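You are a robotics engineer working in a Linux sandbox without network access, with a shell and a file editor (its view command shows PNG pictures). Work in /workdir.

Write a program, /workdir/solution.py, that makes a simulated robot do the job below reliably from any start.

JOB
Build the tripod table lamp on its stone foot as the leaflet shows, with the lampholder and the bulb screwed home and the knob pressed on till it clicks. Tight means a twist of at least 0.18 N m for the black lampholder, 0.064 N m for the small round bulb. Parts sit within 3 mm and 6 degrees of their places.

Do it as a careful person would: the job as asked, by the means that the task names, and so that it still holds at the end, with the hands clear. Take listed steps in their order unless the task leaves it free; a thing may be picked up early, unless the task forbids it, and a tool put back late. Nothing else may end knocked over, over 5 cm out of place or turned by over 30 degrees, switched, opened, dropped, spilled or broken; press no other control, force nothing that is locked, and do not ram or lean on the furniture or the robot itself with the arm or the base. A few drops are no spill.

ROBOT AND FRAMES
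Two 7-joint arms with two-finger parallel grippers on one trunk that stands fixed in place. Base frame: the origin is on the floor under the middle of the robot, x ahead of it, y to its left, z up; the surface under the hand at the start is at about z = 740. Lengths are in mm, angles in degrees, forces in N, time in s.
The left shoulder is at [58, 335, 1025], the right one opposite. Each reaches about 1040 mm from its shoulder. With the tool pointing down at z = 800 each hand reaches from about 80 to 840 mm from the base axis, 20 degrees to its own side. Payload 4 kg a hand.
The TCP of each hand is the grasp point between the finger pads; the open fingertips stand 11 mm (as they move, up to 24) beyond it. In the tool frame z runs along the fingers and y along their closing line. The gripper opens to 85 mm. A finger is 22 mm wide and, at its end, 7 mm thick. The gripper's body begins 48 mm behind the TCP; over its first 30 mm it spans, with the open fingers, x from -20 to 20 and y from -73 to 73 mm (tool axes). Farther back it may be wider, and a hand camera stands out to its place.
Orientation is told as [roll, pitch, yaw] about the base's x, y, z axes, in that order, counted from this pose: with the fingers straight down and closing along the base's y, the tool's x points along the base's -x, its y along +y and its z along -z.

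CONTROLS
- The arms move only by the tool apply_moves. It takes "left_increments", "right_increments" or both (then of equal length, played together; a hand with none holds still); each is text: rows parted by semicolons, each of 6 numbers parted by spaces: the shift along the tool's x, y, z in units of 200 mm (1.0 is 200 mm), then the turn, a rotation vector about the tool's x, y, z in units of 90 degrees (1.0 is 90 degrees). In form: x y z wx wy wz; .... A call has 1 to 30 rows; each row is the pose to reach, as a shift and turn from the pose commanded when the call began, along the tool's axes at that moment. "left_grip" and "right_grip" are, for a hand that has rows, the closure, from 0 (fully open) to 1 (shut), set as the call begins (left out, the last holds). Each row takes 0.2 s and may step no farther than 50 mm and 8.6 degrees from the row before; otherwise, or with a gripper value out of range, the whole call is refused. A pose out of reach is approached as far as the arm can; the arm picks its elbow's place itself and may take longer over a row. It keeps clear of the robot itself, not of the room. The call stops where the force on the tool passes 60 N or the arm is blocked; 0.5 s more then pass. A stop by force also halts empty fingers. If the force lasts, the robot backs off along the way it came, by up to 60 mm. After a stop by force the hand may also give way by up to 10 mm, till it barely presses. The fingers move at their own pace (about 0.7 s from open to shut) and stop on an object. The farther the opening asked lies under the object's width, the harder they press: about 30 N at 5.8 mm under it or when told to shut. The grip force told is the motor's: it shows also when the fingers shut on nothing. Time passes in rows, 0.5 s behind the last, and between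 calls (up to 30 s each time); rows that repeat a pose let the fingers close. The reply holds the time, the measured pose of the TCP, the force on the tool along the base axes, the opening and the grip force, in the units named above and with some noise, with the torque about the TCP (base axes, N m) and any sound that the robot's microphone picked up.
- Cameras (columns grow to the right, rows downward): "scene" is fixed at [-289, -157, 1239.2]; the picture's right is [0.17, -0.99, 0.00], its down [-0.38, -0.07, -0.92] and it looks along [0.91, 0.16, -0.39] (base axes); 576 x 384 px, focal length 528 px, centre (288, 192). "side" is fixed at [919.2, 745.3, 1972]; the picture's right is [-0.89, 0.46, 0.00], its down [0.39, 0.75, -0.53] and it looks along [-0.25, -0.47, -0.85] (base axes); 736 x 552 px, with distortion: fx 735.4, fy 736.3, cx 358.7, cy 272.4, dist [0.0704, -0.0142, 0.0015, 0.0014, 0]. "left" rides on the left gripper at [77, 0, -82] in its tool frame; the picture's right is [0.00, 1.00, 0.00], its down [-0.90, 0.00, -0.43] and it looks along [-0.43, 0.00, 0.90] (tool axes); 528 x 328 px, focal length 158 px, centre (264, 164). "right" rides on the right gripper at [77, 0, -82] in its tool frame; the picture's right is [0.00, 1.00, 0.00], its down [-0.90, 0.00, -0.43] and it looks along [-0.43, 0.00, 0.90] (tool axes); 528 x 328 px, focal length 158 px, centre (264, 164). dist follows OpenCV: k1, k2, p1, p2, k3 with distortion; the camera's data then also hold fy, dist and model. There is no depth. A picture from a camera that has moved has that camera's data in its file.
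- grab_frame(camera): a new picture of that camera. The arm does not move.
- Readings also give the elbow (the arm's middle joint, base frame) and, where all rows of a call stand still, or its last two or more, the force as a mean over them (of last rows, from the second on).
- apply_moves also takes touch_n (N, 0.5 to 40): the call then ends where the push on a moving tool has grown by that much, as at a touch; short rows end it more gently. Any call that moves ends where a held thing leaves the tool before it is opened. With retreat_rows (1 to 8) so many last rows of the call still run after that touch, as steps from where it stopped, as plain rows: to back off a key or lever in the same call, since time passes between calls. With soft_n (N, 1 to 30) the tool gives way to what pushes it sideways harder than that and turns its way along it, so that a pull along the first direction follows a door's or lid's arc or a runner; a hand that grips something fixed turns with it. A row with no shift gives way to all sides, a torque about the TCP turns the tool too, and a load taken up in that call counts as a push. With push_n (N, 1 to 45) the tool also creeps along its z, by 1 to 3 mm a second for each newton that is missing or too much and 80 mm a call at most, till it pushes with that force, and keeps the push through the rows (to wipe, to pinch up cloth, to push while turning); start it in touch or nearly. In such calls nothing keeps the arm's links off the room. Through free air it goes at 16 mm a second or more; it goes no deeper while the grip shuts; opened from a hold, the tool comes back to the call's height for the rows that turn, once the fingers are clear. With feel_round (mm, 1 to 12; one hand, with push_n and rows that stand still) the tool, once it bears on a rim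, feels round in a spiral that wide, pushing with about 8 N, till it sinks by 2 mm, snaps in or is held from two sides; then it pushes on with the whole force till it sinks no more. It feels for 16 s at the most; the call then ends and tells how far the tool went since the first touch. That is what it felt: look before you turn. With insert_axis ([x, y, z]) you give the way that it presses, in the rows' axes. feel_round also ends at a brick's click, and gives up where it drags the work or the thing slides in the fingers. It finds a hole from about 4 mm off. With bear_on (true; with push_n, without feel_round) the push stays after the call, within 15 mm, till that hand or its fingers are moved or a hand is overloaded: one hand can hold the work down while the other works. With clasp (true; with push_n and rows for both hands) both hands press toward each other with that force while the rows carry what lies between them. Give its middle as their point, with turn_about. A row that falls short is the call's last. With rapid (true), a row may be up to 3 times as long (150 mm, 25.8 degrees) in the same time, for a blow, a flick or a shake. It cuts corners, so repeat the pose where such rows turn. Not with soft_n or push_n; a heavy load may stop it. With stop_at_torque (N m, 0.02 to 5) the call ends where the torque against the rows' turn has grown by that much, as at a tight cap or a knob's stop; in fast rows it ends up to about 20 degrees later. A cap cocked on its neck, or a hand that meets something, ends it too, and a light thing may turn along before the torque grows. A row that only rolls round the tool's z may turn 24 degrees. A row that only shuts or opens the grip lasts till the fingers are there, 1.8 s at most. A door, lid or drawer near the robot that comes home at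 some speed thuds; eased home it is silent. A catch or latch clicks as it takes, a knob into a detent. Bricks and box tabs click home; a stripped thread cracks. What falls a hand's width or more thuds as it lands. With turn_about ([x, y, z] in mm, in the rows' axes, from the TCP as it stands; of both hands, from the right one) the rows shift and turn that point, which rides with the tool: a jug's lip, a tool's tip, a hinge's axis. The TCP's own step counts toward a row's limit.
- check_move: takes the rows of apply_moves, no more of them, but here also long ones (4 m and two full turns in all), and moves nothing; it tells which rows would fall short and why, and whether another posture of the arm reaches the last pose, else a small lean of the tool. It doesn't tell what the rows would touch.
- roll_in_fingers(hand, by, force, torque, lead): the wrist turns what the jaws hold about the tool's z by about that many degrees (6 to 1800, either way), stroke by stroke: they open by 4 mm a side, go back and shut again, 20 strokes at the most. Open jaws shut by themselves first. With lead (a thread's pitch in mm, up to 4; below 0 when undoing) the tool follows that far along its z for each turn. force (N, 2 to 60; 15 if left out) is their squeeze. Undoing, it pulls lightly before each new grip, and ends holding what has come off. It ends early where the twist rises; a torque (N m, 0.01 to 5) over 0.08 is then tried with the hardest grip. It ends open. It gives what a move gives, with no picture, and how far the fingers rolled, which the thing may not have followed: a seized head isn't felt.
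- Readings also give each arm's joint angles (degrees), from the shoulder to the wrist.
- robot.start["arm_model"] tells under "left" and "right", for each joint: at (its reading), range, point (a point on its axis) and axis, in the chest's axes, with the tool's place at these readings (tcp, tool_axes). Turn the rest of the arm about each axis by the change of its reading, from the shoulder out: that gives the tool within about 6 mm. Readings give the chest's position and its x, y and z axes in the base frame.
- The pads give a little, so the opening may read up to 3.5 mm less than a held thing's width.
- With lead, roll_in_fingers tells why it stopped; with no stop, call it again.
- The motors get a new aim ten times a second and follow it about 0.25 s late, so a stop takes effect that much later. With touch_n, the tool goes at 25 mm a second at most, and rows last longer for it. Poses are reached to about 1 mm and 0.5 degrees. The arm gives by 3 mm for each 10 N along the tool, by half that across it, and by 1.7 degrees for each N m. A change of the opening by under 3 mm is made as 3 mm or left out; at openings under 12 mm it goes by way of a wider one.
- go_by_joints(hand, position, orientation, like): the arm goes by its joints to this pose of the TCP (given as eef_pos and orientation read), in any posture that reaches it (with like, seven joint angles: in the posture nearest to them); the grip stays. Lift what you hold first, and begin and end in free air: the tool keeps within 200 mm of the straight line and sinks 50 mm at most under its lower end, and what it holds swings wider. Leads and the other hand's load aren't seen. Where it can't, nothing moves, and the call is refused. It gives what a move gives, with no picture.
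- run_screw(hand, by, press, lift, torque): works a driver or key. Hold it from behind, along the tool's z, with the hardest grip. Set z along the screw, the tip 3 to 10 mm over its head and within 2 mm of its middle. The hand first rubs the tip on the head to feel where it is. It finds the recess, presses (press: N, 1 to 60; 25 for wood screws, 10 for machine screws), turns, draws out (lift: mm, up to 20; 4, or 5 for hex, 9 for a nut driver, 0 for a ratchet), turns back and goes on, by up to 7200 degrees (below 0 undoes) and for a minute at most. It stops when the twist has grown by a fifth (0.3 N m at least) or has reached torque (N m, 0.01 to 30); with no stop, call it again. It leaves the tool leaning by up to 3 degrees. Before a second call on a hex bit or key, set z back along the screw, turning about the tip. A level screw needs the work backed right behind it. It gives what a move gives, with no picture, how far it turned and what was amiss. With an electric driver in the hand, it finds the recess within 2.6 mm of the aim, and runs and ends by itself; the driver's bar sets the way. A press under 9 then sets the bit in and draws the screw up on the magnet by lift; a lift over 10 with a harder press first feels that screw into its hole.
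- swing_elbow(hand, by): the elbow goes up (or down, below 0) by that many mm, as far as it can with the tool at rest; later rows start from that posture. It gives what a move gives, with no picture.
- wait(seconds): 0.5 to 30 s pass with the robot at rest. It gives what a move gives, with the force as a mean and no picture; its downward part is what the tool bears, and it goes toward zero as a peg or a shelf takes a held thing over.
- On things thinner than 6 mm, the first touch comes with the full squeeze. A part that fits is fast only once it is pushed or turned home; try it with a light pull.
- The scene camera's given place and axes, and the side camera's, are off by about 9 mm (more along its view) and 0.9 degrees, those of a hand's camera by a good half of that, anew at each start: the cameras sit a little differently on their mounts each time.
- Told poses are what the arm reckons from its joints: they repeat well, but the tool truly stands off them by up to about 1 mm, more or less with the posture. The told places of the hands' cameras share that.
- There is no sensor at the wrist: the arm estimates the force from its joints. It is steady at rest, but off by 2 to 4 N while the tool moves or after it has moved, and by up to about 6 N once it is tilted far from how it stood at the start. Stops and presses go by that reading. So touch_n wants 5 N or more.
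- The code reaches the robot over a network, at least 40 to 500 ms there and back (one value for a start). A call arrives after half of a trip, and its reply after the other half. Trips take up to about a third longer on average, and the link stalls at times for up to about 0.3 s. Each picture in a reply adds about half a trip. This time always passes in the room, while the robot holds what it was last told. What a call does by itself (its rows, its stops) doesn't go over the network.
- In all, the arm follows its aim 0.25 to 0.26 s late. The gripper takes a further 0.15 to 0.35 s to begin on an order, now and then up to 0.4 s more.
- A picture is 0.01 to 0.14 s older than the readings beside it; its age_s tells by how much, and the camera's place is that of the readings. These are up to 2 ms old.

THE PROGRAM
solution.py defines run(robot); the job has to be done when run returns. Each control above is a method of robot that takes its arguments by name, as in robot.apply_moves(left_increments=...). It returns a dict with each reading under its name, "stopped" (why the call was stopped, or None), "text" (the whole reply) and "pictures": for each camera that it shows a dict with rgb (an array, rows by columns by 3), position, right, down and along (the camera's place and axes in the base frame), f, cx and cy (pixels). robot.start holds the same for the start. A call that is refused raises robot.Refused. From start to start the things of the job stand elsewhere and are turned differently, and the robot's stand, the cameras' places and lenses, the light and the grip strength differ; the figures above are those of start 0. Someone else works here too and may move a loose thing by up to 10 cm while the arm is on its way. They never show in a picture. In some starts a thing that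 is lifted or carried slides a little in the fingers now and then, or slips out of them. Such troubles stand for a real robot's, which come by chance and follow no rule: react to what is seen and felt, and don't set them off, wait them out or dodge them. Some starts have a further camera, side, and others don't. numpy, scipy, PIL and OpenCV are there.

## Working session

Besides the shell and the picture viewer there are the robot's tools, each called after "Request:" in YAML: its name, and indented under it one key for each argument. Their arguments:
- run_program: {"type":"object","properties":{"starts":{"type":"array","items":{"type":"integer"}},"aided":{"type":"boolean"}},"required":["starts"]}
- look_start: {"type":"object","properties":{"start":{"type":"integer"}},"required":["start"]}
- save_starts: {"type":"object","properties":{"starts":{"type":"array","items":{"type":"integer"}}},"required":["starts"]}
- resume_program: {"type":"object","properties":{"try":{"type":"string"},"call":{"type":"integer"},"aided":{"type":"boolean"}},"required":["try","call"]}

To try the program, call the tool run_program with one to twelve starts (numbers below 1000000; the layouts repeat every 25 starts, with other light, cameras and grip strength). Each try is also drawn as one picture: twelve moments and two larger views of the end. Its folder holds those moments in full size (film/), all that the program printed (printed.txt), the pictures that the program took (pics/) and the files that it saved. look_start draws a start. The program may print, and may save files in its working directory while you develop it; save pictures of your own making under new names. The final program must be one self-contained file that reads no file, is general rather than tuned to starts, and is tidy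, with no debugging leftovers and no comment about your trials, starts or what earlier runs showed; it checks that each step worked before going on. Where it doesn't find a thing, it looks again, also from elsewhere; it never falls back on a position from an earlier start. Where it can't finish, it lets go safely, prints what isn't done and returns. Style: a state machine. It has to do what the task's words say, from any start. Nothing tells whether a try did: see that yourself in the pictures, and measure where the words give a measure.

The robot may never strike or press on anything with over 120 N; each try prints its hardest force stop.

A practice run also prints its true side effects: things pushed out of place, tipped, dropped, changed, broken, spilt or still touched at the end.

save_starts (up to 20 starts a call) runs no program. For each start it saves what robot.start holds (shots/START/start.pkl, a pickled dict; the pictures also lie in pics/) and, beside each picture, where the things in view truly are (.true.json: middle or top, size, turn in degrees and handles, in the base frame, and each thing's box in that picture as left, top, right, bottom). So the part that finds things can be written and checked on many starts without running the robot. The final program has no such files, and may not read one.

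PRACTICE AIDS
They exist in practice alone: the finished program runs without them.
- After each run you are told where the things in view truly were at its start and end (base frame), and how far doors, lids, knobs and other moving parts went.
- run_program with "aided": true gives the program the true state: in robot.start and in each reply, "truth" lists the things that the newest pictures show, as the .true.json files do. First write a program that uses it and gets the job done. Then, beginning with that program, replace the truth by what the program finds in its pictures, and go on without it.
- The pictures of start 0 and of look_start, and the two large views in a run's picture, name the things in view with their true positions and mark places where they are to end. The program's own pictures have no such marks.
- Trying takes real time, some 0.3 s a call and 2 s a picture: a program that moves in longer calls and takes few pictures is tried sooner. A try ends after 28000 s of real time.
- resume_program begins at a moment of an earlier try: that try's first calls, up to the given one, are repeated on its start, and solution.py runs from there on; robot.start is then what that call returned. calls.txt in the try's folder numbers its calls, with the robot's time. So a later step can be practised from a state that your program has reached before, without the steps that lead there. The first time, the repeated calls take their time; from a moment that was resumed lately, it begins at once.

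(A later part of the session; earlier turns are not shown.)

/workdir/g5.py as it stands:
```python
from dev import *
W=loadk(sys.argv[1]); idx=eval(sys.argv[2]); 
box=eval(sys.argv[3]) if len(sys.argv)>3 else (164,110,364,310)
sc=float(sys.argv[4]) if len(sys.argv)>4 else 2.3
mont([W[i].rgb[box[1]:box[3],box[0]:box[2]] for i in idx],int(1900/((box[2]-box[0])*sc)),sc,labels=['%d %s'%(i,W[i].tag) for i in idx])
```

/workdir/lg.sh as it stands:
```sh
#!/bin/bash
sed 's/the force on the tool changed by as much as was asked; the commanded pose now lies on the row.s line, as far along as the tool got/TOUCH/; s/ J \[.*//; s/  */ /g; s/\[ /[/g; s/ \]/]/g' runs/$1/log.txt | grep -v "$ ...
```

View /workdir/tmp/m.png

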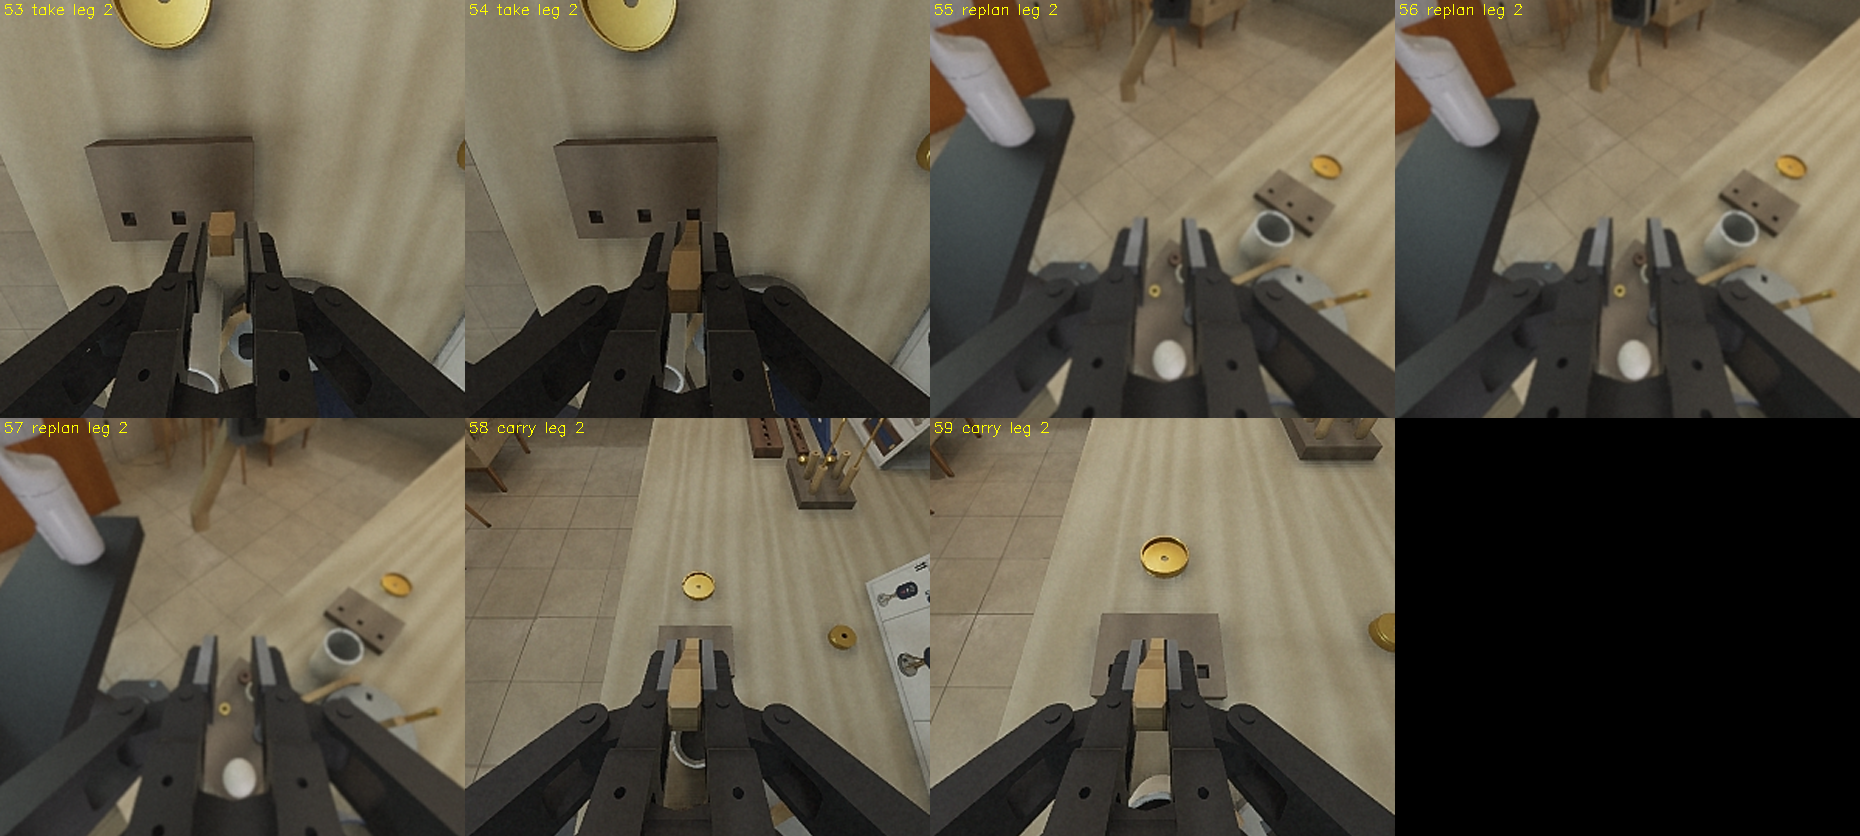

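```bash
cd /workdir; ./lg.sh 036_start212 "offset\|cal \|ends" 150 | sed -n '/DROP leg 2/,$p' | sed -n 3,62p; python3 g5.py runs/036_start212 "[62,63,64,65,68,72,73,74,75,76,77,85]" "(64,0,464,310)" 1.18
```

```text
[408|42] glimpse leg 2 1.63 [682.17 52.69 745.] 90.00
[464|47] examine leg 2 1.96 [679.4 51.12 745.] lean 90.0 axis [0.74 0.67 0.]
[464|47] true [680. 52. 745.] tilt 90 yaw 132.00 err [-0.6 -0.88 0.]
[470|47] ===== leg 2 left 95.00 270.00 -58.64
[470|47] retrieve leg 2 to None [459.48 -20.01 745.] lean 90 pick 5.00 put 5.00 width 11 worth -58.64
[487|48] confirm leg 2 [-0.08 0.85 0.] -0.44 1.00 37
[493|49] confirm leg 2 [-0.14 -0.06 0.] 0.31 0.88 37
[495|49] grasp leg 2 op 10.80 off [-0.06 -0.27 -0.83] [0.01 0.2 -0.1]
[498|50] track leg 2 [0. 0.] turn 0.1 under [0.04 0.01 -0.1] margin 0.1 
[566|55] examine leg 2 2.08 [513.51 10.7 745.] lean 90.0 axis [0.64 0.76 0.]
[566|55] true [513. 10. 745.] tilt 90 yaw 140.00 err [0.51 0.7 0.]
[567|55] ===== leg 2 left -35.00 90.00 -30.33
[567|55] retrieve leg 2 to rack [20.45 -42. 7.8] lean 0 pick 55.00 put -35.00 width 12 worth -30.33
[579|56] confirm leg 2 [-1.86 -0.12 0.] -0.83 1.00 29
[579|56] neighbour cover 0.24 72
[579|56] TROUBLE the cover is not where it was
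[625|61] examine cover 2.27 [426.97 -90.95 774.] lean 0.0 axis [0. 0. 1.]
[625|61] true [427. -91. 774.] tilt 0 yaw -138.00 err [-0.03 0.05 0.]
[625|61] ===== leg 2 left -35.00 90.00 -30.27
[625|61] retrieve leg 2 to rack [20.45 -42. 7.8] lean 0 pick 55.00 put -35.00 width 12 worth -30.27
[635|62] confirm leg 2 [0.38 0.54 0.] -0.14 1.00 30
[641|63] confirm leg 2 [-0.4 -0.07 0.] 0.15 0.78 45
[644|63] grasp leg 2 op 11.90 off [0.2 -0.05 0.28] [-0.04 -0. -0.18]
[647|64] track leg 2 [0. 0.] turn 0.0 under [0. 0. 0.] margin 0.0 
[665|65] confirm rack [-0.15 1.15 0.] -0.28 0.95 66
[674|66] track leg 2 [-1.33 2.25] turn -1.1 under [2.92 -3.7 -0.67] margin 1.6 
[674|66] confirm rack [-0.04 -0.45 0.] 0.35 0.93 74
[684|66] try leg 2 level 6.4 off [0.77 -1.71] F [-1.8 -1.7 5.1]
[735|71] examine leg 2 1.93 [743.34 126.24 814.14] lean 56.3 axis [0.64 0.54 0.55]
[735|71] true [739. 122. 804.] tilt 3 yaw -142.00 err [4.34 4.24 10.14]
[736|71] ===== leg 2 left 65.00 0.00 -30.44
[736|71] retrieve leg 2 to rack [20.45 0. 7.8] lean 0 pick 8.67 put 65.00 width 10 worth -30.44
[746|72] confirm leg 2 [-3.23 5.16 0.] -5.98 0.54 54
[750|73] confirm leg 2 [-2.84 0.45 0.] -1.49 0.47 19
[754|73] grasp leg 2 op 10.00 off [-0.49 0.44 -0.04] [0.46 0.07 -0.11]
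[756|74] track leg 2 [0. -2.73] turn -4.1 under [-5.17 -3.38 6.72] margin 4.3 
[762|75] confirm rack [-1.64 1.41 0.] -0.40 1.00 4
[772|76] track leg 2 [0. -3.1] turn -4.5 under [-7.89 -6.16 -1.48] margin 2.7 
[772|76] confirm rack [0.26 2.68 0.] -4.19 0.28 51
[772|76] TROUBLE the rack is not where it was
[798|79] find rack [698.72 156.32 740.] 58.90 [0.87 0.7 0.54]
[824|82] find rack [689.26 147.01 740.] 30.75 [0.97 0.58 0.55]
[848|85] find rack [686.7 149.95 740.] 43.18 [0.91 0.63 0.14]
[851|85] go_by_joints refused
[856|85] TROUBLE the left hand was stopped: fell short
[858|85] go_by_joints refused
[858|85] retrieve leg 2 to rack [20.45 0. 7.8] lean 0 pick None put 64.93 width 10 worth -34.39
[859|85] go_by_joints refused
[866|86] confirm rack [0.78 -0.11 0.] -0.10 1.00 3
[875|87] track leg 2 [-0.95 -0.45] turn -2.2 under [-3.36 -2.63 -2.13] margin 4.3 
[875|87] confirm rack [-0.26 3.14 0.] -3.87 0.27 48
[875|87] TROUBLE the rack is not where it was
[910|90] find rack [682.3 141.25 740.] 32.83 [0.98 0.79 0.52]
[935|93] find rack [689.73 146.96 740.] 31.06 [0.95 0.6 0.45]
[959|96] find rack [693.36 151.82 740.] 55.99 [0.77 0.7 0.17]
[987|99] find rack [691.27 145.73 740.] 46.09 [0.88 0.63 0.51]
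[987|99] TROUBLE the rack is nowhere to be seen
[990|99] retrieve leg 2 to rack [20.45 0. 7.8] lean 0 pick None put 64.93 width 10 worth -38.34
[994|100] confirm rack [-1.03 0.42 0.] -0.02 0.43 7
[1003|101] track end on [-0.53 1.03] -3.27 7.95
```

View /workdir/tmp/m.png

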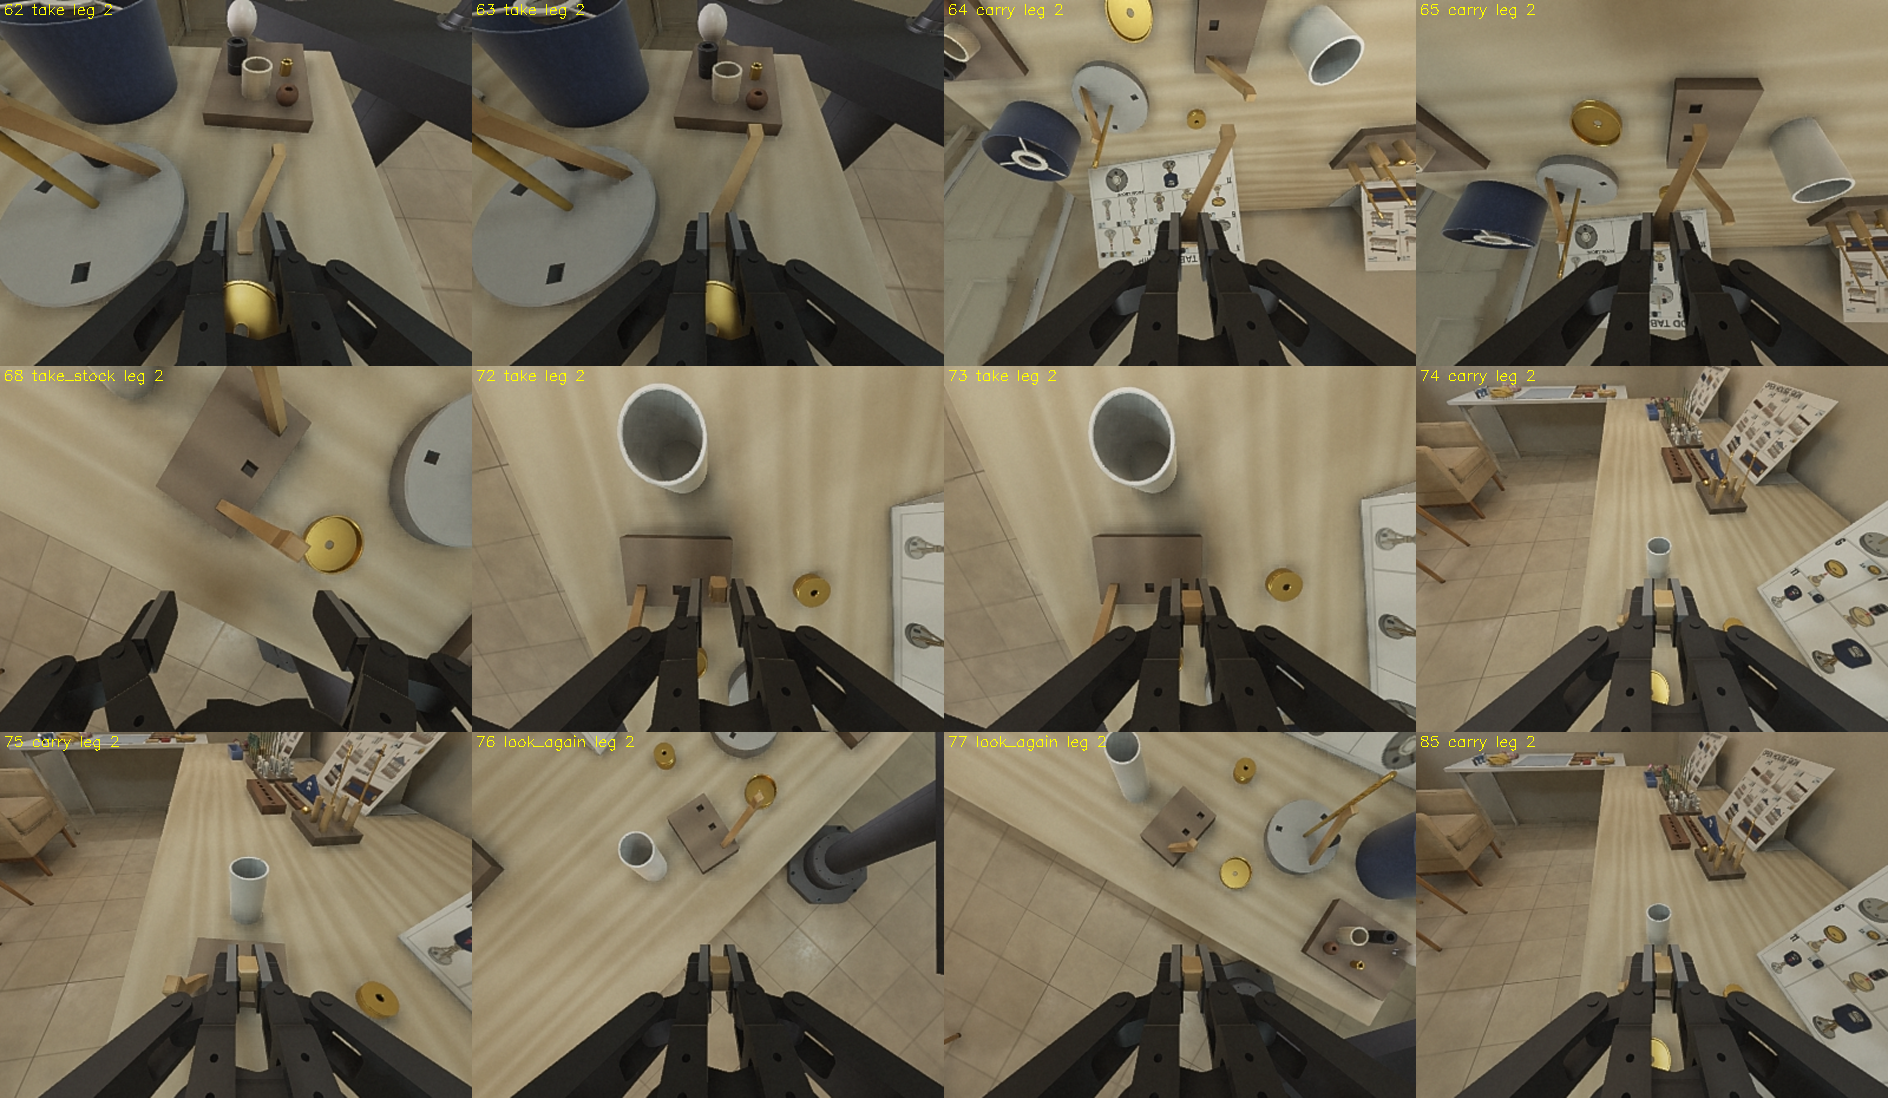

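```bash
cd /workdir; ./lg.sh 036_start205 "offset\|cal \|track\|confirm foot" 150 | sed -n '/\[.*|59\] retrieve/,$p' | sed -n 1,36p; echo; ./lg.sh 036_start201 "offset\|cal \|confirm foot" 150 | sed -n '/DROP sleeve/,$p' | sed -n 1,70p
```

```text
[632|59] retrieve leg 1 to rack [20.45 -42. 7.8] lean 0 pick 55.00 put -35.00 width 12 worth -18.41
[649|60] confirm leg 1 [1.89 0.93 0.] 0.27 0.83 32
[655|61] confirm leg 1 [-0.18 -0.13 0.] 0.04 0.78 61
[658|61] grasp leg 1 op 12.10 off [-0.37 0.62 -0.] [-0.28 -0.1 0.2]
[668|63] confirm rack [0.46 -0.43 0.] 0.30 1.00 12
[677|64] confirm rack [-0.22 -0.28 0.] -0.04 0.97 114
[685|64] try leg 1 level 20.7 off [0.08 -0.24] F [-1.6 -0.1 2.8]
[697|65] try leg 1 level 6.2 off [-0.73 1.39] F [-2.7 -0.1 2.9]
[740|70] examine leg 1 2.39 [511.56 39.78 803.73] lean 2.9 axis [-0.03 -0.04 1.]
[740|70] true [511. 40. 804.] tilt 3 yaw 46.00 err [0.56 -0.22 -0.27]
[740|70] ends [189.47 129.]
[740|70] seated leg 1 rack [1.08 1.03 -0.03] 0.00
[740|70] ===== leg 1 right -7.00 0.00 -4.10
[750|71] confirm rack [-0.27 0.65 0.] -0.23 0.74 167
[750|71] confirm leg 1 [-0.23 0.21 0.] 0.19 44
[750|71] TROUBLE the leg 1 is not where it was
[789|76] examine leg 1 2.07 [509.37 41.97 803.57] lean 4.9 axis [-0.08 0.01 1.]
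[789|76] true [509. 42. 804.] tilt 5 yaw 47.00 err [0.37 -0.03 -0.43]
[789|76] ends [172.37 117.85]
[789|76] seated leg 1 rack [0.6 -0.58 -0.06] 3.99
[789|76] ===== leg 1 right -7.00 0.00 -4.10
[797|77] confirm rack [-0.84 -0.08 0.] -0.07 0.70 167
[797|77] confirm leg 1 [-0.04 0.05 0.] 0.14 44
[797|77] TROUBLE the leg 1 is not where it was
[840|82] examine leg 1 1.73 [510.8 44.36 798.56] lean 5.4 axis [-0.09 0.02 1.]
[840|82] true [508. 42. 804.] tilt 5 yaw 46.00 err [2.8 2.36 -5.44]
[840|82] ends [165.9 100.68]
[841|82] ===== leg 1 left 5.00 270.00 -6.36
[841|82] retrieve leg 1 to rack [20.45 -42. 7.8] lean 0 pick 9.41 put 5.00 width 12 worth -6.36
[857|83] confirm leg 1 [-3.22 -0.82 0.] -0.36 0.91 54
[861|84] confirm leg 1 [-0.25 0.49 0.] -0.30 0.87 53
[865|84] grasp leg 1 op 12.40 off [-0.07 1.84 0.93] [2.56 -0.19 0.24]
[873|86] confirm rack [-4.84 -6.11 0.] -0.25 0.93 129
[883|87] confirm rack [-0.25 -0.14 0.] -0.01 0.90 124
[890|87] try leg 1 level 16.0 off [0.28 -0.28] F [0.1 2.4 1.2]
[898|88] try leg 1 level 16.1 off [-0.25 0.83] F [-1.1 0.6 1.2]

[1058|115] DROP sleeve [602.1 -200.3 970.5]
[1058|115] TROUBLE the sleeve has slipped out of the fingers
[1073|118] glimpse sleeve 1.56 [627.08 -230.11 890.36] 0.00
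[1104|123] examine sleeve 1.23 [607.67 -207.88 867.33] lean 78.6 axis [0.79 -0.59 0.2]
[1104|123] true [119. -120. 53.] tilt 90 yaw -174.00 err [488.67 -87.88 814.33]
[1120|126] glimpse sleeve 1.39 [625.93 -230.34 890.18] 0.00
[1148|131] examine sleeve 1.21 [613.59 -229.85 857.01] lean 115.1 axis [-0.08 0.9 -0.42]
[1148|131] true [119. -120. 53.] tilt 90 yaw -174.00 err [494.59 -109.85 804.01]
[1192|140] glimpse sleeve 1.44 [612.2 -59.52 747.06] 90.00
[1249|145] examine sleeve 1.49 [578.78 -50.49 748.33] lean 94.3 axis [0.59 -0.8 -0.08]
[1249|145] true [119. -120. 53.] tilt 90 yaw -174.00 err [459.78 69.51 695.33]
[1251|145] ===== sleeve right -35.00 0.00 -28.01
[1251|145] retrieve sleeve to None [506.68 -79.78 740.] lean 0 pick 50.69 put -35.00 width 15 worth -28.01
[1269|146] confirm sleeve [-4.32 1.22 0.] 0.03 0.55 31
[1269|146] neighbour cover 0.00 72
[1269|146] TROUBLE the cover is not where it was
[1320|151] examine cover 0.69 [480.21 -137.93 762.16] lean 75.6 axis [0.71 -0.66 0.25]
[1320|151] true [502. -73. 757.] tilt 90 yaw 146.00 err [-21.79 -64.93 5.16]
[1337|154] glimpse cover 1.32 [372.37 -277.97 756.] 0.00
[1393|159] examine cover 0.60 [355.22 -311.82 756.18] lean 90.0 axis [-0.45 -0.89 0.]
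[1393|159] true [502. -73. 757.] tilt 90 yaw 146.00 err [-146.78 -238.82 -0.82]
[1411|162] glimpse cover 1.62 [500.23 -71.69 756.18] 90.00
[1472|167] examine cover 1.59 [500.84 -72.55 756.18] lean 90.0 axis [0.56 0.83 0.]
[1472|167] true [502. -73. 757.] tilt 90 yaw 146.00 err [-1.16 0.45 -0.82]
[1474|167] ===== sleeve right -35.00 0.00 -24.03
[1474|167] retrieve sleeve to None [791.68 -214.78 740.] lean 0 pick 50.69 put -35.00 width 15 worth -24.03
[1485|168] confirm sleeve [2.04 -0.22 0.] 0.01 0.26 31
[1485|168] TROUBLE the sleeve is not where it was
[1559|173] examine sleeve 1.49 [622.63 -53.84 747.3] lean 95.4 axis [-0.67 -0.74 -0.09]
[1559|173] true [119. -120. 53.] tilt 90 yaw -174.00 err [503.63 66.16 694.3]
[1560|173] TROUBLE there is no getting hold of the sleeve
[1620|178] examine sleeve 1.20 [601.05 -57.75 747.06] lean 90.0 axis [0.92 -0.39 0.]
[1620|178] true [119. -120. 53.] tilt 90 yaw -174.00 err [482.05 62.25 694.06]
[1693|193] glimpse sleeve 1.32 [627.5 -230.09 889.89] 0.00
[1718|198] examine sleeve 1.25 [624.72 -223.21 897.72] lean 68.1 axis [0.04 -0.93 0.37]
[1718|198] true [119. -120. 53.] tilt 90 yaw -174.00 err [505.72 -103.21 844.72]
[1718|198] TROUBLE the sleeve is nowhere to be seen
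[1788|203] examine sleeve 1.18 [596.42 -58.33 747.06] lean 90.0 axis [0.99 0.13 0.]
[1788|203] true [119. -120. 53.] tilt 90 yaw -174.00 err [477.42 61.67 694.06]
[1811|206] glimpse sleeve 1.40 [628.13 -230.14 889.58] 0.00
[1841|211] examine sleeve 1.16 [633.13 -220.72 870.08] lean 102.4 axis [0.55 -0.81 -0.22]
[1841|211] true [119. -120. 53.] tilt 90 yaw -174.00 err [514.13 -100.72 817.08]
[1911|223] glimpse sleeve 1.31 [619.97 -75.02 759.16] 90.00
[1977|228] examine sleeve 1.66 [596.39 -44.5 747.62] lean 91.0 axis [0.03 -1. -0.02]
[1977|228] true [119. -120. 53.] tilt 90 yaw -174.00 err [477.39 75.5 694.62]
[1987|228] ===== sleeve left -45.00 180.00 -70.33
[1987|228] retrieve sleeve to None [535.31 -12.52 747.06] lean 90 pick 44.03 put 45.00 width 15 worth -70.33
[2017|229] confirm sleeve [0.03 1.16 0.] 0.28 0.20 31
[2017|229] TROUBLE the sleeve is not where it was
[2027|229] END ['sleeve', 'cup', 'holder', 'cover', 'bulb', 'tube', 'shade']
```

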